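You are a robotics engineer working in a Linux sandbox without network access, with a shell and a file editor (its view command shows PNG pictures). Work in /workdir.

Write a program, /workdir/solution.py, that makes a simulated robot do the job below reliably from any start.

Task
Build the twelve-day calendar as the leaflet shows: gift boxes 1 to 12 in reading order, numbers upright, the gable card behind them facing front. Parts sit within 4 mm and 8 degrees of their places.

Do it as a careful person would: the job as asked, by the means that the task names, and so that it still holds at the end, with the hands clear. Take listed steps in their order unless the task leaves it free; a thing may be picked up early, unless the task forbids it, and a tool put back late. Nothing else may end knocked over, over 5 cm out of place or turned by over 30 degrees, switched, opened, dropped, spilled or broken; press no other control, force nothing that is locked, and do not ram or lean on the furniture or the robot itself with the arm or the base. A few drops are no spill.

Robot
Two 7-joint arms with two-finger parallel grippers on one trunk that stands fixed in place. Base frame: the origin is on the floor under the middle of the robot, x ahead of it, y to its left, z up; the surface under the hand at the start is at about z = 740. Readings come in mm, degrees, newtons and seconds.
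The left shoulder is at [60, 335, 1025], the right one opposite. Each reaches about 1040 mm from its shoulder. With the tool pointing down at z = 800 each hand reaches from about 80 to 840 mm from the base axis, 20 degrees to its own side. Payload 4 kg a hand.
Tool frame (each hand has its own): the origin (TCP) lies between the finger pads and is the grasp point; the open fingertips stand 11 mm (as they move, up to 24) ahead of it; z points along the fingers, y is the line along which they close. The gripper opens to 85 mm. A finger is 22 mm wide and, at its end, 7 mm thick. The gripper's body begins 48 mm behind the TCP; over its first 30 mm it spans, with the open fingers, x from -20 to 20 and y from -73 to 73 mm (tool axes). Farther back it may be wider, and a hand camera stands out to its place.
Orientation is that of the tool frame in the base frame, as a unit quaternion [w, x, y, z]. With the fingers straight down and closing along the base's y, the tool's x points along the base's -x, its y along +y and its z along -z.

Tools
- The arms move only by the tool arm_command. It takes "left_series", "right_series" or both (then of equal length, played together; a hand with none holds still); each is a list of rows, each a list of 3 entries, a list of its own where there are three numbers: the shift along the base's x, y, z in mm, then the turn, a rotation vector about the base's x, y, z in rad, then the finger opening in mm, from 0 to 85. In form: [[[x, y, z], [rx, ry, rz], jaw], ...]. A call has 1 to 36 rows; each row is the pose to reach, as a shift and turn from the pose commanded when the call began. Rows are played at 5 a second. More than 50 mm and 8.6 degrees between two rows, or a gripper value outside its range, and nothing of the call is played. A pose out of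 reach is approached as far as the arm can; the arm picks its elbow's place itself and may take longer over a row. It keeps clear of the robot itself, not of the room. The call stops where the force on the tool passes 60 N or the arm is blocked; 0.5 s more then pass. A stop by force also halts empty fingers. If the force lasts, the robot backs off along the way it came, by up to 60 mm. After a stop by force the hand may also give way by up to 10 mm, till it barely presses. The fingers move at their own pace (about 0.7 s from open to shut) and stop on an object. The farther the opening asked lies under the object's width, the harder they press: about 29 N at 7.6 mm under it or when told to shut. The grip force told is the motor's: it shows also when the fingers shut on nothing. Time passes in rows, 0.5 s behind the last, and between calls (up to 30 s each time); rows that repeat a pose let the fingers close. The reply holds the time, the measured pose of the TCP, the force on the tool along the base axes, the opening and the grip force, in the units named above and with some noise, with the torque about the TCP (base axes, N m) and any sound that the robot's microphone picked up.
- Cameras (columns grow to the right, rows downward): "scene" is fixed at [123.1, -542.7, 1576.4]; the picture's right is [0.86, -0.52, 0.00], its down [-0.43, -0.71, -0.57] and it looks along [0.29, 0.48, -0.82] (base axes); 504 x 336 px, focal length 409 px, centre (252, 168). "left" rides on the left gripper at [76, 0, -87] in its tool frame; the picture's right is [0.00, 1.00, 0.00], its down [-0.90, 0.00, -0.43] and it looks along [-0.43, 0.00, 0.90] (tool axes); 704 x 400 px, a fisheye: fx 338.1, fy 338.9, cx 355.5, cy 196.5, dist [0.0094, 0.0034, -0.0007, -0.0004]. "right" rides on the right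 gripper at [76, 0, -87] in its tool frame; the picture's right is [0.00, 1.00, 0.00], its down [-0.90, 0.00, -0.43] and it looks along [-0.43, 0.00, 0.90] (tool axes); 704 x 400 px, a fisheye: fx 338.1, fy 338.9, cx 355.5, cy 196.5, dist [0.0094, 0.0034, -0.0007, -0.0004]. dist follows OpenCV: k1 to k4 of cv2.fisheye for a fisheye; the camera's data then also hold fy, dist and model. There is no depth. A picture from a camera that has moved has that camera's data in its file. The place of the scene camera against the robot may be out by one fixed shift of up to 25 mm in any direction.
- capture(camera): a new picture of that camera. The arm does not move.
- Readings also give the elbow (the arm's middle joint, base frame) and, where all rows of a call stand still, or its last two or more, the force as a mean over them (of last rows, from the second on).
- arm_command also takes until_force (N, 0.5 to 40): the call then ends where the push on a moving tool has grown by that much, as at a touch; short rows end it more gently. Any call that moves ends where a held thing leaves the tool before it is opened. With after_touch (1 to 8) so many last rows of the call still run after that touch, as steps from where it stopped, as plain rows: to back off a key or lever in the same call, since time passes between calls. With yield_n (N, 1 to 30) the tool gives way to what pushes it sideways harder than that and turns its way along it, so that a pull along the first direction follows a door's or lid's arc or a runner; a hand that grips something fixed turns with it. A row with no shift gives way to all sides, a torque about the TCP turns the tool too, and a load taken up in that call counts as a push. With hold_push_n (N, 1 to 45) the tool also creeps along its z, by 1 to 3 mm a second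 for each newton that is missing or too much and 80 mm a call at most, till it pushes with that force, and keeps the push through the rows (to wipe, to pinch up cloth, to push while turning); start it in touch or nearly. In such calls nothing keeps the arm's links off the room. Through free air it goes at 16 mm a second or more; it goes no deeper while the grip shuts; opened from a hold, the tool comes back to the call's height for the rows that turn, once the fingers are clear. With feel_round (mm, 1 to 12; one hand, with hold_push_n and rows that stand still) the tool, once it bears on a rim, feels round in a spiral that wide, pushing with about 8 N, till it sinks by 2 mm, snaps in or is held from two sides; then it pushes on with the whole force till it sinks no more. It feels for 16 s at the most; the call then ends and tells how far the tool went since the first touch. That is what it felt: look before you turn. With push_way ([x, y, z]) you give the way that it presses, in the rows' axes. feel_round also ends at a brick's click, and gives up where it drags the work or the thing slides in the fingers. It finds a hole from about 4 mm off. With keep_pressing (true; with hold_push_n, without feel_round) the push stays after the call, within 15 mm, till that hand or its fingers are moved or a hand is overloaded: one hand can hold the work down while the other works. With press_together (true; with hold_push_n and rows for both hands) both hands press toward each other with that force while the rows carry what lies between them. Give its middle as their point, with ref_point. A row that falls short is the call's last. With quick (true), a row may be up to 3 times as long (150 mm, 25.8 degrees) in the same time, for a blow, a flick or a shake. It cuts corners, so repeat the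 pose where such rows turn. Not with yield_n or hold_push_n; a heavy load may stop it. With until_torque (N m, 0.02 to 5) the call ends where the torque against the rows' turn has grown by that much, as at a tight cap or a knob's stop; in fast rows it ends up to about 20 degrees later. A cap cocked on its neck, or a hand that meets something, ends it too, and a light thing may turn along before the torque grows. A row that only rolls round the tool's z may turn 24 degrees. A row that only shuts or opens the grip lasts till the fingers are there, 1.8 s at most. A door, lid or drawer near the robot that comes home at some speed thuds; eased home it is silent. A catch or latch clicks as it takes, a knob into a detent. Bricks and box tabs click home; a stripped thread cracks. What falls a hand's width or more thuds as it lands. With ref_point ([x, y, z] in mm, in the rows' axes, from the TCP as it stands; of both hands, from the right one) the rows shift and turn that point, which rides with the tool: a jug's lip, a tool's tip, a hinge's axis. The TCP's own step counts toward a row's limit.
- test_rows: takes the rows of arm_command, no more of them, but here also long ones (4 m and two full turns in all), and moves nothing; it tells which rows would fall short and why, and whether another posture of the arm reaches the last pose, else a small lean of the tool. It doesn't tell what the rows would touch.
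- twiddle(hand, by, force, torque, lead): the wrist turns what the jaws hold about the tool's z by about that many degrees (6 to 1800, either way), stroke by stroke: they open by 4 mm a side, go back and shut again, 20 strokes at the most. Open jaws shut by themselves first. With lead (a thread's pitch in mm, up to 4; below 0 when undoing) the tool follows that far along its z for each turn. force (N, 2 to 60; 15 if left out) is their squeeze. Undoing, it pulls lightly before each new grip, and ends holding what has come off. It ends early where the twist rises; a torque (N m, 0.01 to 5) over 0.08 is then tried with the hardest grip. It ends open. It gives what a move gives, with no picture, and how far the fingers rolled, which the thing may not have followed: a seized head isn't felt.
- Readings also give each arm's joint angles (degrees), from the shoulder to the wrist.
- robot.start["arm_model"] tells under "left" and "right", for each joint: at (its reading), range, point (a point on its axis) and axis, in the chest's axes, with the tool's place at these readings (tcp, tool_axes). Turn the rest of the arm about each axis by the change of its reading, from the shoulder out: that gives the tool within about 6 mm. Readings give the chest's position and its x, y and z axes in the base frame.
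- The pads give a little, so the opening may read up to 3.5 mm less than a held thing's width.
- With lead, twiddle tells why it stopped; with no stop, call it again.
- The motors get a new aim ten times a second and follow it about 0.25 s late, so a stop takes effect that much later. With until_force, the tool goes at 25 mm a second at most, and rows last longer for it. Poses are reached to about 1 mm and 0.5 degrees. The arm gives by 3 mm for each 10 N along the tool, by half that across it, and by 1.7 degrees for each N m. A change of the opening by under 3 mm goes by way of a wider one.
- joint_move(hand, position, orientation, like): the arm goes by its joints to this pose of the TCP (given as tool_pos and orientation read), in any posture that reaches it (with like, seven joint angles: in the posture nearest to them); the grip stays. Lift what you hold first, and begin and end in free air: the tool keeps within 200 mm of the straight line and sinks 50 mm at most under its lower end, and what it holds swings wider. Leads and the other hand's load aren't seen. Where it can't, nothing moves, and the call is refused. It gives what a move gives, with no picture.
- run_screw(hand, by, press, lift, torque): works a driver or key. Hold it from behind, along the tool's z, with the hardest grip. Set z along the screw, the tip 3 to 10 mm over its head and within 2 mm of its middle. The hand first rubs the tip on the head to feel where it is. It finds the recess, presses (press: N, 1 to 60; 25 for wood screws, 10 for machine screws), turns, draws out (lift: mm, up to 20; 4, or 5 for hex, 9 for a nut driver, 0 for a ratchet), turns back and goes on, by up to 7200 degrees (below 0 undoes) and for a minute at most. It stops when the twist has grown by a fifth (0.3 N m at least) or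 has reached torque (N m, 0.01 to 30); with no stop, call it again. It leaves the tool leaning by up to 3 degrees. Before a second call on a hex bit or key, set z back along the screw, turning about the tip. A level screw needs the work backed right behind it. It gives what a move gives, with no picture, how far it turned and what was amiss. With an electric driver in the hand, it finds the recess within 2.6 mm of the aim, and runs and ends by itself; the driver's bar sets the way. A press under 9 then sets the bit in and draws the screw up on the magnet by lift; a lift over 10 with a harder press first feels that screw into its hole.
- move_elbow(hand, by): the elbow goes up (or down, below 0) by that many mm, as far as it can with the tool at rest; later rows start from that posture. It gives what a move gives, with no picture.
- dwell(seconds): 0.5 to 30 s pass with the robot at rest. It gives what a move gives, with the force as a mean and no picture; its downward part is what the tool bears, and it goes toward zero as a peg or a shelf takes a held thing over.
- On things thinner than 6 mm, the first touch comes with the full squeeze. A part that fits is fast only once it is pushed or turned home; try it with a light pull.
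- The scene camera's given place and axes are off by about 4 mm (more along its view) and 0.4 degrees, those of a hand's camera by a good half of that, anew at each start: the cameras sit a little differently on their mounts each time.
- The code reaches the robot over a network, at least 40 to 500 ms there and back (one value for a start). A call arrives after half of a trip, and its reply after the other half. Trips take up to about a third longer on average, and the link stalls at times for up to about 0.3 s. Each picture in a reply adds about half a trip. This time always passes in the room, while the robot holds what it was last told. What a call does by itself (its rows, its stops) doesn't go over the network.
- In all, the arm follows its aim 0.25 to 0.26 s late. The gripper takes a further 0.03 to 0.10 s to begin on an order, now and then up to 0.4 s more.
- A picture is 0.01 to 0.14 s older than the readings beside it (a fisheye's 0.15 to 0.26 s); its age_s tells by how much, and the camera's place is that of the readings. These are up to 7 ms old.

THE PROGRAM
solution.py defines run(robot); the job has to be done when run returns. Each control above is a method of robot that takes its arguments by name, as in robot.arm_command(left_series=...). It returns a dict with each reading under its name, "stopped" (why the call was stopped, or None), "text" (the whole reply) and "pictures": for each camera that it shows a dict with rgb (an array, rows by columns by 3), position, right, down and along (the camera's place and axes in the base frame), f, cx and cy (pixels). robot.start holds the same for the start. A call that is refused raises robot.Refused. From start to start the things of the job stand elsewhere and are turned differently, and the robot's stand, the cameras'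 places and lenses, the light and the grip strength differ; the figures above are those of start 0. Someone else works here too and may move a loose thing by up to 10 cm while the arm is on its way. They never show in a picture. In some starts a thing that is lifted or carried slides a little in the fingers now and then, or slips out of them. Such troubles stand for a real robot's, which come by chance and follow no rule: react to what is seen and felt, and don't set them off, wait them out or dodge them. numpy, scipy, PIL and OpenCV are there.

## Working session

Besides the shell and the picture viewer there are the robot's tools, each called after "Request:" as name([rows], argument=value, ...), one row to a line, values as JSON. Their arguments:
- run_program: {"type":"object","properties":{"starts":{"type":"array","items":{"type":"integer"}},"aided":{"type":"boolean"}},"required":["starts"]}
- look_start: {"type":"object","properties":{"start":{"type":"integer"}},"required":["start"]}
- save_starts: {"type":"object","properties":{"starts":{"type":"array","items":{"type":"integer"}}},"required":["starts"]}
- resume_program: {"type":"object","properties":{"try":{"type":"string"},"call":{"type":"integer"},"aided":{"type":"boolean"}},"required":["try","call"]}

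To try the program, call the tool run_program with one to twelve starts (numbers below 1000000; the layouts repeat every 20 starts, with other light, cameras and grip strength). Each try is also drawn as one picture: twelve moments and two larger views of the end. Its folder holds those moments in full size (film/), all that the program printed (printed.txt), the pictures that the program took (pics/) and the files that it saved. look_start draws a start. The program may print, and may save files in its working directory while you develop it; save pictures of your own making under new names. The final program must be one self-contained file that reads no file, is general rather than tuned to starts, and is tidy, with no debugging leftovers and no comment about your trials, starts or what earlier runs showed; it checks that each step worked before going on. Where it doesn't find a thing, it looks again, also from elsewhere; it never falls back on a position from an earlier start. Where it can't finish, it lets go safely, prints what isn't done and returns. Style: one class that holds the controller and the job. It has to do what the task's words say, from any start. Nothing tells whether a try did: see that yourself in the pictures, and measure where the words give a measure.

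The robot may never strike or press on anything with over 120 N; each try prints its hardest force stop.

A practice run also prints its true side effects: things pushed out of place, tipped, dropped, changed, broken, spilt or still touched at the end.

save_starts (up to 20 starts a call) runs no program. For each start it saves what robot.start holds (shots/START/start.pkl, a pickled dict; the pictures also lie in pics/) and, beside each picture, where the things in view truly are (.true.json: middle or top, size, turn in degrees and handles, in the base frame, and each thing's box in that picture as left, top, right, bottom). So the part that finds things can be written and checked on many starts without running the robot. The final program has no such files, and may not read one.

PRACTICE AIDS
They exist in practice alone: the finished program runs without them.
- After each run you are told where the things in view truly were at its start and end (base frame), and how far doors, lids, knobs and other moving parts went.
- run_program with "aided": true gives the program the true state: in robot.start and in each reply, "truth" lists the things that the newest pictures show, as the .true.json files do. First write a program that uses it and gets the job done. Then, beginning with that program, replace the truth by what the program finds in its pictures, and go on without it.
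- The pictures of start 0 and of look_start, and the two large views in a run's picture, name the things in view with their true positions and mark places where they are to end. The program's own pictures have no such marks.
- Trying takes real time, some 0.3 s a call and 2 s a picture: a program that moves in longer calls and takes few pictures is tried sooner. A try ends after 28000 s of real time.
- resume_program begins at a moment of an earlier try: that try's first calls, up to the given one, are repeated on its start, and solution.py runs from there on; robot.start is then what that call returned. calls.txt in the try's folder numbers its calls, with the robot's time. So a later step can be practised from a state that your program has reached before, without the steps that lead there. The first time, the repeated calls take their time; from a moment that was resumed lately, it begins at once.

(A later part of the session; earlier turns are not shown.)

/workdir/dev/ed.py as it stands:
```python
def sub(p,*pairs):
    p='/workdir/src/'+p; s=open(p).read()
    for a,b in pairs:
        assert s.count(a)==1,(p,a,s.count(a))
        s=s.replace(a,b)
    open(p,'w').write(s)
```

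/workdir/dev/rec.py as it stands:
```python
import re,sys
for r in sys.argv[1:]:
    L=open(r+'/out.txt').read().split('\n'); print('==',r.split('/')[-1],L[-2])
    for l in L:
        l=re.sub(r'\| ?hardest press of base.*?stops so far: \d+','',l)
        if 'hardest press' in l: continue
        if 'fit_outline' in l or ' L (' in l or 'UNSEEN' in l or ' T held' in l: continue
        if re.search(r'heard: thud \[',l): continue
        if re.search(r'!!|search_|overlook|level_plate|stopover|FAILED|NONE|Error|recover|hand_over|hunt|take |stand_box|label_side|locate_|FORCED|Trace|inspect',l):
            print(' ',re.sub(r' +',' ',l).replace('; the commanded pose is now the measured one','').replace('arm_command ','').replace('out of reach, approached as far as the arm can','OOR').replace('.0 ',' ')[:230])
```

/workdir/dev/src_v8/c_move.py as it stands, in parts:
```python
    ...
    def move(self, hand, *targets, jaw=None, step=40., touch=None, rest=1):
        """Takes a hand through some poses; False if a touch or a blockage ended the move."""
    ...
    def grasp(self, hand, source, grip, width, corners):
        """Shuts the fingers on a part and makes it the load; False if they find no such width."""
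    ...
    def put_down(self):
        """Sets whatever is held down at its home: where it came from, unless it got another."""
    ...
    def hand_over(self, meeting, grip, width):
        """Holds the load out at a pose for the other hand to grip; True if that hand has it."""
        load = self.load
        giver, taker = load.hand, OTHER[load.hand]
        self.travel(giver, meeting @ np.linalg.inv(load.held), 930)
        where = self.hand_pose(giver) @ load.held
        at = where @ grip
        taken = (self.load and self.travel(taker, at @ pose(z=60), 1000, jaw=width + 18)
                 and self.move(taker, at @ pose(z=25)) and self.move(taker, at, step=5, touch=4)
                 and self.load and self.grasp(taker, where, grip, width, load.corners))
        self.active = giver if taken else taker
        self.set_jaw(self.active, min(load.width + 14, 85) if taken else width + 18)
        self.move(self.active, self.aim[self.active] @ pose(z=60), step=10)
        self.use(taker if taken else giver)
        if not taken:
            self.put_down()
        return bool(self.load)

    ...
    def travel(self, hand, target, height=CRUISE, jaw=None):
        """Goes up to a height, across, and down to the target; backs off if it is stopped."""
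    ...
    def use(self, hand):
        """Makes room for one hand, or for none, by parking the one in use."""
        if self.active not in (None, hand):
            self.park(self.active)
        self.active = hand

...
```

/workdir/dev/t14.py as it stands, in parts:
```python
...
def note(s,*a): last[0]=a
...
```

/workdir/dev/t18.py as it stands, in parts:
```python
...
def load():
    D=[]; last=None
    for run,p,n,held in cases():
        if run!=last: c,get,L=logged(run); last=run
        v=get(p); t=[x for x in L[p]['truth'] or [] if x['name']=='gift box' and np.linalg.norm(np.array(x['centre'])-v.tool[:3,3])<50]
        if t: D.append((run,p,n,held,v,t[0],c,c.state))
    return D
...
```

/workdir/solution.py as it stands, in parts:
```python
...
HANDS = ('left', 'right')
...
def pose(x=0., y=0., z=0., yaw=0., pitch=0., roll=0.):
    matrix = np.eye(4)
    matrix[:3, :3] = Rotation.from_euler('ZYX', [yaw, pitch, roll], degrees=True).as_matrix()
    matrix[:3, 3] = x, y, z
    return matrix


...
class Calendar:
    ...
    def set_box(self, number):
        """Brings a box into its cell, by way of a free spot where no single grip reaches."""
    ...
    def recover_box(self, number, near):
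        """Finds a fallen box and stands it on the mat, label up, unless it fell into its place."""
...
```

Request:
run_program(starts=[61,62,64,69,76,78], aided=true)

```text
start 61: the program ran to its end; ended at 1179 s after 650 calls; force stops 0; side effects: none; picture: runs/027_start61/film.png
truly, at the start (base frame, mm): calendar frame middle [636.0, 125.0, 764.0], turned -89.0 degrees; long divider middle [615.0, 380.0, 773.0], turned -89.0 degrees; long divider middle [665.0, 381.0, 773.0], turned -89.0 degrees; short divider middle [465.0, 378.0, 773.0], turned -89.0 degrees; short divider middle [515.0, 378.0, 773.0], turned -89.0 degrees; short divider middle [565.0, 379.0, 773.0], turned -89.0 degrees; gable card middle [715.0, 382.0, 812.0], turned -89.0 degrees; gift box middle [727.0, -117.0, 769.0], turned 178.0 degrees; gift box middle [556.0, -211.0, 769.0], turned -89.0 degrees; gift box middle [466.0, 62.0, 769.0], turned 6.0 degrees; gift box middle [634.0, -130.0, 769.0], turned -90.0 degrees; gift box middle [485.0, -77.0, 769.0], turned 155.0 degrees; gift box middle [553.0, -51.0, 769.0], turned -91.0 degrees; gift box middle [716.0, -208.0, 769.0], turned -176.0 degrees; gift box middle [636.0, -210.0, 769.0], turned -92.0 degrees; gift box middle [554.0, -131.0, 769.0], turned -87.0 degrees
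truly, at the end (base frame, mm): calendar frame middle [637.0, 124.0, 764.0], turned -88.0 degrees; long divider middle [655.0, 124.0, 767.0], turned -88.0 degrees; long divider middle [606.0, 123.0, 767.0], turned -88.0 degrees; short divider middle [632.0, 74.0, 767.0], turned -178.0 degrees; short divider middle [631.0, 124.0, 767.0], turned -178.0 degrees; short divider middle [629.0, 173.0, 767.0], turned -178.0 degrees; gable card middle [714.0, 125.0, 806.0], turned -88.0 degrees; gift box middle [677.0, 198.0, 775.0], turned -88.0 degrees; gift box middle [679.0, 151.0, 775.0], turned -89.0 degrees; gift box middle [680.0, 102.0, 775.0], turned -88.0 degrees; gift box middle [683.0, 52.0, 775.0], turned -88.0 degrees; gift box middle [629.0, 198.0, 775.0], turned -88.0 degrees; gift box middle [630.0, 148.0, 775.0], turned -87.0 degrees; gift box middle [632.0, 100.0, 775.0], turned -88.0 degrees; gift box middle [633.0, 50.0, 775.0], turned -88.0 degrees; gift box middle [580.0, 195.0, 775.0], turned -88.0 degrees
The calendar is built.

start 62: the program ran to its end; ended at 1765 s after 881 calls; force stops 0; side effects: none; picture: runs/027_start62/film.png
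truly, at the start (base frame, mm): calendar frame middle [623.0, 77.0, 764.0], turned -89.0 degrees; long divider middle [604.0, 331.0, 773.0], turned -89.0 degrees; long divider middle [654.0, 332.0, 773.0], turned -89.0 degrees; short divider middle [454.0, 330.0, 773.0], turned -89.0 degrees; short divider middle [504.0, 330.0, 773.0], turned -89.0 degrees; short divider middle [554.0, 331.0, 773.0], turned -89.0 degrees; gable card middle [704.0, 332.0, 812.0], turned -89.0 degrees; gift box middle [699.0, -178.0, 769.0], turned -94.0 degrees; gift box middle [541.0, -275.0, 769.0], turned -143.0 degrees; gift box middle [462.0, -6.0, 769.0], turned 62.0 degrees; gift box middle [619.0, -179.0, 769.0], turned -90.0 degrees; gift box middle [453.0, -125.0, 769.0], turned -85.0 degrees; gift box middle [538.0, -99.0, 769.0], turned -91.0 degrees; gift box middle [690.0, -256.0, 769.0], turned 24.0 degrees; gift box middle [620.0, -259.0, 769.0], turned -92.0 degrees; gift box middle [539.0, -179.0, 769.0], turned -87.0 degrees
truly, at the end (base frame, mm): calendar frame middle [625.0, 77.0, 764.0], turned -90.0 degrees; long divider middle [644.0, 77.0, 767.0], turned -90.0 degrees; long divider middle [594.0, 78.0, 767.0], turned -90.0 degrees; short divider middle [619.0, 29.0, 767.0], turned -180.0 degrees; short divider middle [619.0, 78.0, 767.0], turned -180.0 degrees; short divider middle [619.0, 126.0, 767.0], turned 180.0 degrees; gable card middle [702.0, 77.0, 806.0], turned -90.0 degrees; gift box middle [668.0, 152.0, 775.0], turned -90.0 degrees; gift box middle [667.0, 101.0, 775.0], turned -90.0 degrees; gift box middle [668.0, 54.0, 775.0], turned -90.0 degrees; gift box middle [667.0, 3.0, 775.0], turned -90.0 degrees; gift box middle [619.0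, 150.0, 775.0], turned -90.0 degrees; gift box middle [621.0, 102.0, 775.0], turned -90.0 degrees; gift box middle [619.0, 55.0, 775.0], turned -90.0 degrees; gift box middle [619.0, 3.0, 775.0], turned -90.0 degrees; gift box middle [569.0, 151.0, 775.0], turned -90.0 degrees
The calendar is built.

start 64: the program ran to its end; ended at 1396 s after 693 calls; force stops 0; side effects: none; picture: runs/027_start64/film.png
truly, at the start (base frame, mm): calendar frame middle [532.0, 9.0, 764.0], turned 164.0 degrees; long divider middle [517.0, 281.0, 773.0], turned -91.0 degrees; long divider middle [567.0, 281.0, 773.0], turned -91.0 degrees; short divider middle [367.0, 284.0, 773.0], turned -91.0 degrees; short divider middle [417.0, 283.0, 773.0], turned -91.0 degrees; short divider middle [467.0, 282.0, 773.0], turned -91.0 degrees; gable card middle [617.0, 280.0, 812.0], turned -91.0 degrees; gift box middle [600.0, -230.0, 769.0], turned -96.0 degrees; gift box middle [439.0, -308.0, 769.0], turned -91.0 degrees; gift box middle [369.0, -109.0, 769.0], turned 88.0 degrees; gift box middle [520.0, -229.0, 769.0], turned -92.0 degrees; gift box middle [356.0, -171.0, 769.0], turned -87.0 degrees; gift box middle [441.0, -148.0, 769.0], turned -93.0 degrees; gift box middle [599.0, -310.0, 769.0], turned -178.0 degrees; gift box middle [519.0, -309.0, 769.0], turned -94.0 degrees; gift box middle [440.0, -228.0, 769.0], turned -89.0 degrees
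truly, at the end (base frame, mm): calendar frame middle [532.0, 7.0, 764.0], turned 164.0 degrees; long divider middle [527.0, -11.0, 767.0], turned 164.0 degrees; long divider middle [540.0, 37.0, 767.0], turned 164.0 degrees; short divider middle [486.0, 26.0, 767.0], turned -106.0 degrees; short divider middle [533.0, 13.0, 767.0], turned -106.0 degrees; short divider middle [580.0, 0.0, 767.0], turned -106.0 degrees; gable card middle [511.0, -66.0, 806.0], turned 164.0 degrees; gift box middle [591.0, -54.0, 775.0], turned 164.0 degrees; gift box middle [543.0, -41.0, 775.0], turned 165.0 degrees; gift box middle [496.0, -27.0, 775.0], turned 164.0 degrees; gift box middle [448.0, -15.0, 775.0], turned 164.0 degrees; gift box middle [604.0, -7.0, 775.0], turned 165.0 degrees; gift box middle [556.0, 6.0, 775.0], turned 164.0 degrees; gift box middle [511.0, 19.0, 775.0], turned 165.0 degrees; gift box middle [461.0, 33.0, 775.0], turned 165.0 degrees; gift box middle [616.0, 39.0, 775.0], turned 164.0 degrees
The calendar is built.

start 69: the program ran to its end; ended at 1379 s after 695 calls; force stops 0; side effects: none; picture: runs/027_start69/film.png
truly, at the start (base frame, mm): calendar frame middle [564.0, 58.0, 764.0], turned 2.0 degrees; long divider middle [546.0, 261.0, 773.0], turned -88.0 degrees; long divider middle [596.0, 262.0, 773.0], turned -88.0 degrees; short divider middle [396.0, 255.0, 773.0], turned -88.0 degrees; short divider middle [446.0, 257.0, 773.0], turned -88.0 degrees; short divider middle [496.0, 259.0, 773.0], turned -88.0 degrees; gable card middle [646.0, 264.0, 812.0], turned -88.0 degrees; gift box middle [654.0, -246.0, 769.0], turned -93.0 degrees; gift box middle [497.0, -332.0, 769.0], turned -88.0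 degrees; gift box middle [391.0, -87.0, 769.0], turned -42.0 degrees; gift box middle [574.0, -249.0, 769.0], turned -89.0 degrees; gift box middle [407.0, -200.0, 769.0], turned -84.0 degrees; gift box middle [491.0, -172.0, 769.0], turned -90.0 degrees; gift box middle [657.0, -326.0, 769.0], turned -175.0 degrees; gift box middle [577.0, -329.0, 769.0], turned -91.0 degrees; gift box middle [494.0, -252.0, 769.0], turned -86.0 degrees
truly, at the end (base frame, mm): calendar frame middle [567.0, 60.0, 764.0], turned 3.0 degrees; long divider middle [566.0, 79.0, 767.0], turned -177.0 degrees; long divider middle [568.0, 29.0, 767.0], turned -177.0 degrees; short divider middle [616.0, 56.0, 767.0], turned -87.0 degrees; short divider middle [568.0, 54.0, 767.0], turned -87.0 degrees; short divider middle [518.0, 52.0, 767.0], turned -87.0 degrees; gable card middle [563.0, 137.0, 806.0], turned 3.0 degrees; gift box middle [492.0, 100.0, 775.0], turned 3.0 degrees; gift box middle [540.0, 103.0, 775.0], turned 2.0 degrees; gift box middle [589.0, 105.0, 775.0], turned 3.0 degrees; gift box middle [639.0, 106.0, 775.0], turned 3.0 degrees; gift box middle [494.0, 51.0, 775.0], turned 3.0 degrees; gift box middle [544.0, 53.0, 775.0], turned 4.0 degrees; gift box middle [592.0, 55.0, 775.0], turned 3.0 degrees; gift box middle [640.0, 59.0, 775.0], turned 3.0 degrees; gift box middle [496.0, 2.0, 775.0], turned 3.0 degrees
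The calendar is built.

start 76: the program ran to its end; ended at 2144 s after 1014 calls; force stops 0; side effects: days gift12 broken; picture: runs/027_start76/film.png
truly, at the start (base frame, mm): calendar frame middle [631.0, 7.0, 764.0], turned 80.0 degrees; long divider middle [607.0, 251.0, 773.0], turned -91.0 degrees; long divider middle [657.0, 250.0, 773.0], turned -91.0 degrees; short divider middle [457.0, 253.0, 773.0], turned -91.0 degrees; short divider middle [507.0, 253.0, 773.0], turned -91.0 degrees; short divider middle [557.0, 252.0, 773.0], turned -91.0 degrees; gable card middle [707.0, 250.0, 812.0], turned -91.0 degrees; gift box middle [689.0, -260.0, 769.0], turned -96.0 degrees; gift box middle [528.0, -338.0, 769.0], turned -91.0 degrees; gift box middle [440.0, -45.0, 769.0], turned 49.0 degrees; gift box middle [602.0, -253.0, 769.0], turned 83.0 degrees; gift box middle [445.0, -201.0, 769.0], turned -87.0 degrees; gift box middle [521.0, -161.0, 769.0], turned -69.0 degrees; gift box middle [688.0, -340.0, 769.0], turned -178.0 degrees; gift box middle [607.0, -352.0, 769.0], turned 179.0 degrees; gift box middle [529.0, -258.0, 769.0], turned -89.0 degrees
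truly, at the end (base frame, mm): calendar frame middle [631.0, 6.0, 764.0], turned 80.0 degrees; long divider middle [612.0, 10.0, 767.0], turned -100.0 degrees; long divider middle [661.0, 1.0, 767.0], turned -100.0 degrees; short divider middle [645.0, 53.0, 767.0], turned 170.0 degrees; short divider middle [637.0, 6.0, 767.0], turned 170.0 degrees; short divider middle [628.0, -43.0, 767.0], turned 170.0 degrees; gable card middle [706.0, 250.0, 812.0], turned -91.0 degrees; gift box middle [575.0, -57.0, 775.0], turned 80.0 degrees; gift box middle [585.0, -12.0, 775.0], turned 78.0 degrees; gift box middle [592.0, 38.0, 775.0], turned 80.0 degrees; gift box middle [601.0, 86.0, 775.0], turned 80.0 degrees; gift box middle [623.0, -67.0, 775.0], turned 80.0 degrees; gift box middle [634.0, -19.0, 775.0], turned 80.0 degrees; gift box middle [641.0, 30.0, 775.0], turned 79.0 degrees; gift box middle [648.0, 78.0, 775.0], turned 81.0 degrees; gift box middle [672.0, -76.0, 775.0], turned 83.0 degrees
Trouble: box 12 is not to be found.
Trouble: box 12 is not to be found.
Not done: box 12, gable card

start 78: the program ran to its end; ended at 1525 s after 714 calls; force stops 0; side effects: none; picture: runs/027_start78/film.png
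truly, at the start (base frame, mm): calendar frame middle [536.0, 11.0, 764.0], turned -171.0 degrees; long divider middle [504.0, 234.0, 773.0], turned -89.0 degrees; long divider middle [553.0, 236.0, 773.0], turned -89.0 degrees; short divider middle [354.0, 231.0, 773.0], turned -89.0 degrees; short divider middle [404.0, 232.0, 773.0], turned -89.0 degrees; short divider middle [454.0, 233.0, 773.0], turned -89.0 degrees; gable card middle [603.0, 237.0, 812.0], turned -89.0 degrees; gift box middle [605.0, -273.0, 769.0], turned -94.0 degrees; gift box middle [447.0, -357.0, 769.0], turned -89.0 degrees; gift box middle [366.0, -155.0, 769.0], turned 89.0 degrees; gift box middle [535.0, -262.0, 769.0], turned -55.0 degrees; gift box middle [359.0, -224.0, 769.0], turned -85.0 degrees; gift box middle [444.0, -197.0, 769.0], turned -91.0 degrees; gift box middle [607.0, -353.0, 769.0], turned -176.0 degrees; gift box middle [527.0, -355.0, 769.0], turned -92.0 degrees; gift box middle [445.0, -277.0, 769.0], turned -87.0 degrees
truly, at the end (base frame, mm): calendar frame middle [539.0, 11.0, 764.0], turned -171.0 degrees; long divider middle [542.0, -7.0, 767.0], turned -170.0 degrees; long divider middle [534.0, 41.0, 767.0], turned -171.0 degrees; short divider middle [489.0, 9.0, 767.0], turned -81.0 degrees; short divider middle [538.0, 17.0, 767.0], turned -81.0 degrees; short divider middle [586.0, 25.0, 767.0], turned -81.0 degrees; gable card middle [551.0, -65.0, 806.0], turned -171.0 degrees; gift box middle [617.0, -18.0, 775.0], turned -171.0 degrees; gift box middle [571.0, -27.0, 775.0], turned -171.0 degrees; gift box middle [521.0, -34.0, 775.0], turned -171.0 degrees; gift box middle [474.0, -44.0, 775.0], turned -171.0 degrees; gift box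 middle [610.0, 29.0, 775.0], turned -171.0 degrees; gift box middle [563.0, 21.0, 775.0], turned -171.0 degrees; gift box middle [513.0, 12.0, 775.0], turned -169.0 degrees; gift box middle [466.0, 5.0, 775.0], turned -172.0 degrees; gift box middle [602.0, 78.0, 775.0], turned -170.0 degrees
Trouble: a part has slipped out of the fingers.
The calendar is built.
```

```bash
cd /workdir; python3 dev/rec.py runs/027_start76 | sed -n '/FORCED DROP 12/,$p' | head -14 | cut -c1-220; grep -n -B6 -A4 "FORCED DROP 12" runs/027_start76/out.txt | cut -c1-210
```

```text
  #724 1367s FORCED DROP 12 row 4 of 24
  #726 1370s search_box 12
  #765 1437s recover_box 12 [694.2 -79 884.1]
  #777 1462s hunt 4 200 [705.9 -182.3 767.4 -0.6 -3.9 -1.7] 0.63 TRUE gift box err [33.9 -106.3 -7.6] tilt 0 yaw 83.00
  #788 1488s hunt 4 45 [705.1 -180.9 767.3 -2.4 -1.7 -0.3] 0.53 TRUE gift box err [33.1 -104.9 -7.7] tilt 0 yaw 83.00
  #788 1488s label_side [705.1 -180.9 767.3 -13.8 88.2 78.7] tilt 89.65
  #792 1502s grasp take right [-1.4 -0.4 0.2 -0.1 -0.1 0.0] 44.50 41.00 [0.3 0.3 -0.2] True
  #793 1503s take lift_box right [704.1 -180.7 800.2 -92.5 -0.3 1.7] 44.50 60 True 41.00
   !! #799 heard: crack [[469.5, 22.2, 930.7], [468.8, -24.7, 930.2]]
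  #799 1517s grasp hand_over left [-1.3 0.2 -0.9 -0.2 -0.2 -0.1] 44.50 41.50 [-2 1 0.5] True
  #803 1526s hand_over True left
  #808 1539s stand_box [490 70 769 -9.9 0 -0.0] tilt 0.00
  #818 1548s search_box 12
  #822 1554s recover_box 12 [490 70.9 792.0]
474-#713 1351s   lower enter_cell (17.71 4) 16.73
475-#717 1354s   fit_outline track_labels [-0.1 0.0 0.0 0.0 0.0 0.0] 0.93
476-#717 1354s   fit_outline track_frame [0.4 -0.3 0.0 0.3 0.0 0.0] 0.91
477-#717 1354s   fit_outline see_box_at [-0.9 0.7 0.0 0.4 0.0 0.0] 1.00
478-#717 1354s set_box 12
479-#723 1366s   pick_box 12 right [180.0 14.0] [689.9 -179.9 792.0 -96.4 0.0 0.0] [-2.9 0.0 -11.9 180.0 13.8 0.0]
480:#724 1367s FORCED DROP 12 row 4 of 24
481-#726 1370s search_box 12
482-#765 1437s recover_box 12 [694.2 -79.0 884.1]
483-#777 1462s   hunt 4 200 [705.9 -182.3 767.4 -0.6 -3.9 -1.7] 0.63 TRUE gift box err [33.9 -106.3 -7.6] tilt 0 yaw 83.00
484-#788 1488s   hunt 4 45 [705.1 -180.9 767.3 -2.4 -1.7 -0.3] 0.53 TRUE gift box err [33.1 -104.9 -7.7] tilt 0 yaw 83.00
```

```bash
cd /workdir; grep -l crack runs/*/out.txt; python3 - <<'E'
import pickle,glob,re,os,numpy as np
for r in sorted(glob.glob('runs/0[012]*_*')):
    if not os.path.exists(r+'/log.pkl') or not os.path.exists(r+'/out.txt'): continue
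    txt=open(r+'/out.txt').read()
    ho=re.findall(r'grasp hand_over (\w+) \[[^]]*\] 44.50 ([\d.]+)',txt)
    if not ho and not r.startswith('runs/027'): continue
    L=pickle.load(open(r+'/log.pkl','rb')); F={'left':[],'right':[]}
    for e in L.values():
        for h in F:
            if 36<e['last'][h+'_grip_width']<47 and e['last'][h+'_grip_force']>5: F[h].append((e['last'][h+'_grip_force'],e['last'][h+'_grip_width']))
    print(r[5:],{h:np.median(v,0).round(1).tolist() for h,v in F.items() if v},'handovers',[w for _,w in ho])
E
grep -A8 "heard: crack" runs/027_start76/out.txt | cut -c1-200 | head -3; python3 - <<'E'
import cv2,numpy as np,glob
ps=[p for p in sorted(glob.glob('/workdir/runs/027_start76/p*.png'),key=lambda p:int(p.split('/p')[-1][:-4])) if 778<=int(p.split('/p')[-1][:-4])<=812][:6]
ims=[cv2.resize(cv2.imread(p),None,fx=.8,fy=.8) for p in ps]
for im,p in zip(ims,ps): cv2.putText(im,p[-8:],(5,20),0,.6,(0,255,255),2)
cv2.imwrite('/workdir/view/sheet.png',np.vstack([np.hstack(ims[:3]),np.hstack(ims[3:6])]))
E
```

```text
runs/027_start76/out.txt
020_start21 {'left': [20.8, 42.4], 'right': [20.6, 42.4]} handovers ['43.60', '42.20']
020_start24 {'left': [20.8, 42.2], 'right': [21.1, 42.2]} handovers ['43.20', '43.60']
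020_start27 {'left': [30.0, 42.0], 'right': [29.8, 42.0]} handovers ['43.80', '42.80']
022_start24 {'left': [20.8, 42.3], 'right': [20.8, 42.2]} handovers ['42.40', '43.60']
022_start31 {'left': [21.6, 42.0], 'right': [21.8, 42.0]} handovers ['44.00', '42.20', '42.60', '43.30']
022_start32 {'left': [25.0, 42.2], 'right': [25.0, 42.0]} handovers ['43.40', '42.10', '42.80']
022_start35 {'left': [20.0, 42.4], 'right': [20.0, 42.4]} handovers ['43.00', '44.30', '44.20']
027_start61 {'left': [22.7, 42.2], 'right': [23.0, 42.2]} handovers []
027_start62 {'left': [32.7, 41.8], 'right': [32.8, 41.9]} handovers ['43.10', '43.30', '42.40']
027_start64 {'left': [29.9, 42.0], 'right': [29.8, 42.0]} handovers ['43.00']
027_start69 {'left': [23.9, 42.0], 'right': [23.8, 42.0]} handovers ['43.20']
027_start76 {'left': [41.9, 41.6], 'right': [40.2, 40.8]} handovers ['45.00', '42.60', '41.50']
027_start78 {'left': [33.6, 41.8], 'right': [33.7, 41.9]} handovers ['41.90']
   !! #799 arm_command heard: crack [[469.5, 22.2, 930.7], [468.8, -24.7, 930.2]]
#799 1517s   grasp hand_over left [-1.3 0.2 -0.9 -0.2 -0.2 -0.1] 44.50 41.50 [-2.0 1.0 0.5] True
#803 1526s   hand_over True leftTraceback (most recent call last):
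  File "<stdin>", line 5, in <module>
    return _nx.concatenate(arrs, 0, dtype=dtype, casting=casting)
           ~~~~~~~~~~~~~~~^^^^^^^^^^^^^^^^^^^^^^^^^^^^^^^^^^^^^^^
ValueError: all the input array dimensions except for the concatenation axis must match exactly, but along dimension 1, the array at index 0 has size 1689 and the array at index 1 has size 1126
```

View /workdir/view/sheet.png

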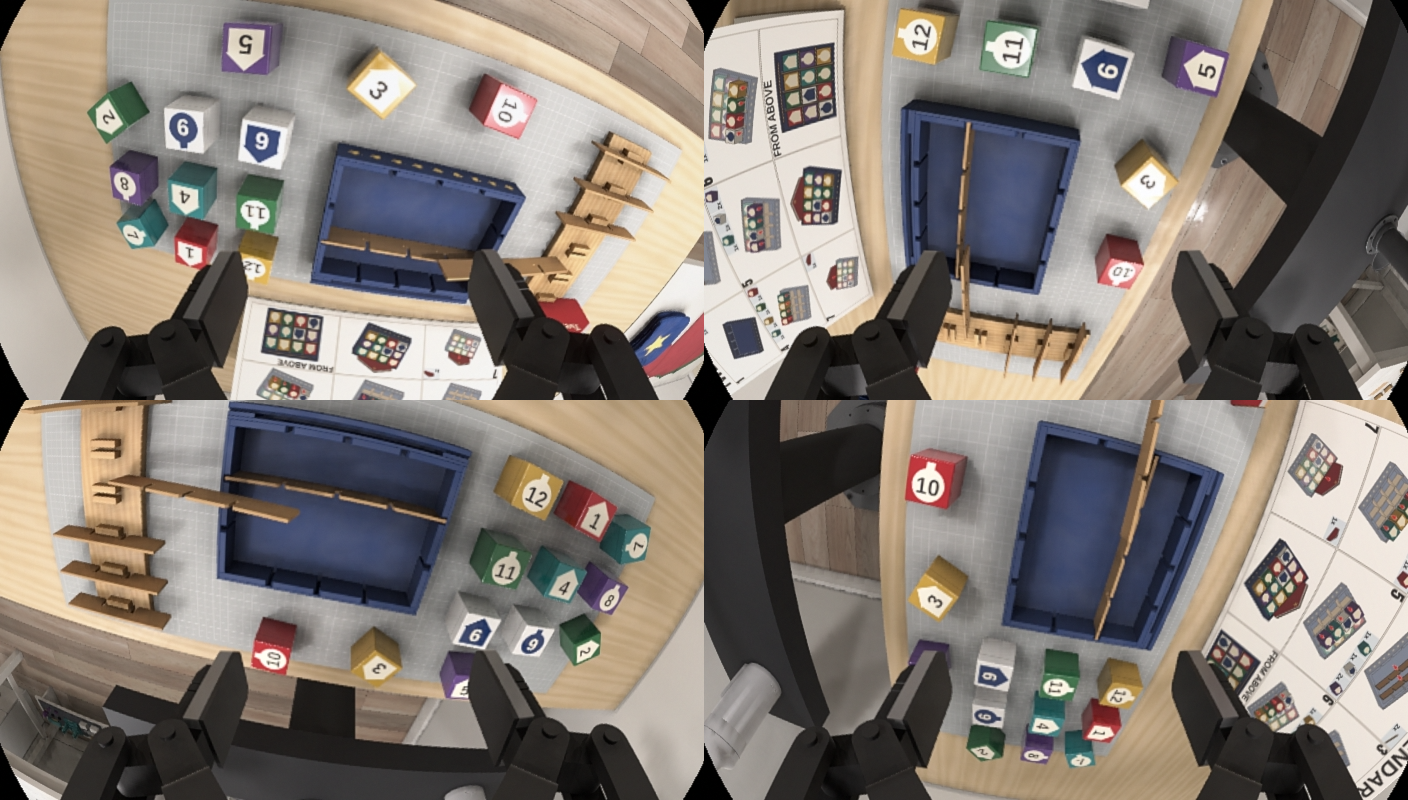

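```bash
cd /workdir/dev; python3 - <<'E'
from ed import sub
sub('c_move.py',
('''        taken = (self.load and self.travel(taker, at @ pose(z=60), 1000, jaw=width + 18)
                 and self.move(taker, at @ pose(z=25)) and self.move(taker, at, step=5, touch=4)
                 and self.load and self.grasp(taker, where, grip, width, load.corners))
''', '''        taken = False
        if (self.load and self.travel(taker, at @ pose(z=60), 1000, jaw=width + 18)
                and self.move(taker, at @ pose(z=25)) and self.move(taker, at, step=5, touch=4)
                and self.load):
            # The giver eases its grip, since two full grips together can crush a part.
            self.set_jaw(giver, self.state[giver + '_grip_width'] - 2.5)
            taken = self.grasp(taker, where, grip, width, load.corners)
'''))
E
cat > e2.py <<'E'
def exp(c):
    sj = c.set_jaw
    def set_jaw(h, o):
        w = sj(h, o); c.note('JAW', h, o, w, [c.state[x + '_grip_force'] for x in HANDS]); return w
    c.set_jaw = set_jaw
    c.boxes.pop(12, None); c.use(None)
    try: c.recover_box(12, np.array([700., -170., 790.])); c.set_box(12); print('done')
    except RuntimeError as e: print('Error', e)
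    c.put_down(); c.use(None)
E
ls ../runs/027_start76/p7[6-9]*.png | xargs -n1 basename | tr '\n' ' '; python3 mkexp.py 027_start76 p785 e2.py 2>&1 | tail -1;  python3 -m py_compile ../solution.py
```

```text
p763.png p765.png p769.png p771.png p773.png p775.png p779.png p781.png p783.png p785.png 
```

Request:
resume_program(try="runs/027_start76", call=785, aided=true)

```text
start 76: the program ran to its end; ended at 1616 s after 64 calls; force stops 0; side effects: none; picture: runs/028_start76/film.png
truly, at the start (base frame, mm): calendar frame middle [631.0, 7.0, 764.0], turned 80.0 degrees; long divider middle [607.0, 251.0, 773.0], turned -91.0 degrees; long divider middle [657.0, 250.0, 773.0], turned -91.0 degrees; short divider middle [457.0, 253.0, 773.0], turned -91.0 degrees; short divider middle [507.0, 253.0, 773.0], turned -91.0 degrees; short divider middle [557.0, 252.0, 773.0], turned -91.0 degrees; gable card middle [707.0, 250.0, 812.0], turned -91.0 degrees; gift box middle [689.0, -260.0, 769.0], turned -96.0 degrees; gift box middle [528.0, -338.0, 769.0], turned -91.0 degrees; gift box middle [440.0, -45.0, 769.0], turned 49.0 degrees; gift box middle [602.0, -253.0, 769.0], turned 83.0 degrees; gift box middle [445.0, -201.0, 769.0], turned -87.0 degrees; gift box middle [521.0, -161.0, 769.0], turned -69.0 degrees; gift box middle [688.0, -340.0, 769.0], turned -178.0 degrees; gift box middle [607.0, -352.0, 769.0], turned 179.0 degrees; gift box middle [529.0, -258.0, 769.0], turned -89.0 degrees
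truly, at the end (base frame, mm): calendar frame middle [631.0, 6.0, 764.0], turned 80.0 degrees; long divider middle [612.0, 10.0, 767.0], turned -100.0 degrees; long divider middle [661.0, 1.0, 767.0], turned -100.0 degrees; short divider middle [645.0, 53.0, 767.0], turned 170.0 degrees; short divider middle [637.0, 6.0, 767.0], turned 170.0 degrees; short divider middle [628.0, -43.0, 767.0], turned 170.0 degrees; gable card middle [706.0, 250.0, 812.0], turned -91.0 degrees; gift box middle [575.0, -57.0, 775.0], turned 80.0 degrees; gift box middle [585.0, -12.0, 775.0], turned 78.0 degrees; gift box middle [592.0, 38.0, 775.0], turned 80.0 degrees; gift box middle [601.0, 86.0, 775.0], turned 80.0 degrees; gift box middle [623.0, -67.0, 775.0], turned 80.0 degrees; gift box middle [634.0, -19.0, 775.0], turned 80.0 degrees; gift box middle [641.0, 30.0, 775.0], turned 79.0 degrees; gift box middle [648.0, 78.0, 775.0], turned 81.0 degrees; gift box middle [672.0, -76.0, 775.0], turned 83.0 degrees
done
```

```bash
cd /workdir; grep "JAW\|crack\|grasp\|confirm\|see_box" runs/028_start76/out.txt | cut -c1-160; mkdir -p dev/src_v9; cp src/*.py dev/src_v9/
```

```text
#24 1534s   fit_outline see_box_at [0.0 0.0 0.0 0.0 0.0 0.0] 0.00
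#24 1534s   see_box_at UNSEEN 12 0.00
#24 1534s   fit_outline see_box_at [0.0 0.0 0.0 0.0 0.0 0.0] 0.00
#24 1534s   see_box_at UNSEEN 12 0.00
#24 1534s   fit_outline see_box_at [0.0 0.0 0.0 0.0 0.0 0.0] 0.00
#24 1534s   see_box_at UNSEEN 12 0.00
#24 1534s   fit_outline see_box_at [2.4 13.1 0.0 0.0 0.0 0.0] 0.13
#24 1534s   see_box_at UNSEEN 12 0.43
#28 1547s JAW right 31.50 41.40 (0.10 34.60)
#28 1547s   grasp take right [0.2 0.2 1.0 -0.1 -0.0 -0.1] 44.50 41.40 [-0.2 0.5 1.0] True
#35 1563s JAW right 38.90 42.00 (0.00 12.10)
#36 1564s JAW left 31.50 41.50 (37.90 13.10)
#36 1564s   grasp hand_over left [-0.4 0.1 0.3 -0.1 -0.0 0.1] 44.50 41.50 [-0.2 -0.7 2.7] True
#37 1566s JAW right 58.50 57.90 (37.50 0.10)
#44 1585s JAW left 56.50 56.30 (0.00 0.00)
#51 1593s JAW left 30.00 40.90 (38.40 0.10)
#58 1607s JAW left 52 52.50 (0.10 0.00)
#61 1609s   fit_outline see_box_at [-0.2 -0.0 0.0 -2.7 0.0 0.0] 1.00
```

```bash
cd /workdir; cat src/*.py > solution.py; python3 -W error -c "import solution"; awk 'length>100' solution.py; grep -n "print(\|open(\|truth\|# " solution.py | grep -v "# ----" | cut -c1-130; python3 -m pyflakes solution.py 2>&1 | head -3
```

```text
20:# Robot.
34:# Kit, as the leaflet shows it.
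79:# Raster of the height map: its corner, rows and columns, and step.
82:# Spread of the expected pose for a fit: x, y, z, yaw, pitch, roll.
215:# Points on a hand's camera and wrist.
219:# Where a hand holds a part out to the other one: the two lean apart at a right angle.
721:                    print('Trouble: a part has slipped out of the fingers.')
832:            # The giver eases its grip, since two full grips together can crush a part.
1847:                print(f'Trouble: {trouble}.')
1862:            print('Not seen in place: ' + ', '.join(doubts) if doubts else 'The calendar is built.')
1864:            print('Not done: ' + ', '.join(name for stage in stages for name in stage))
python3.13: No module named pyflakes
```

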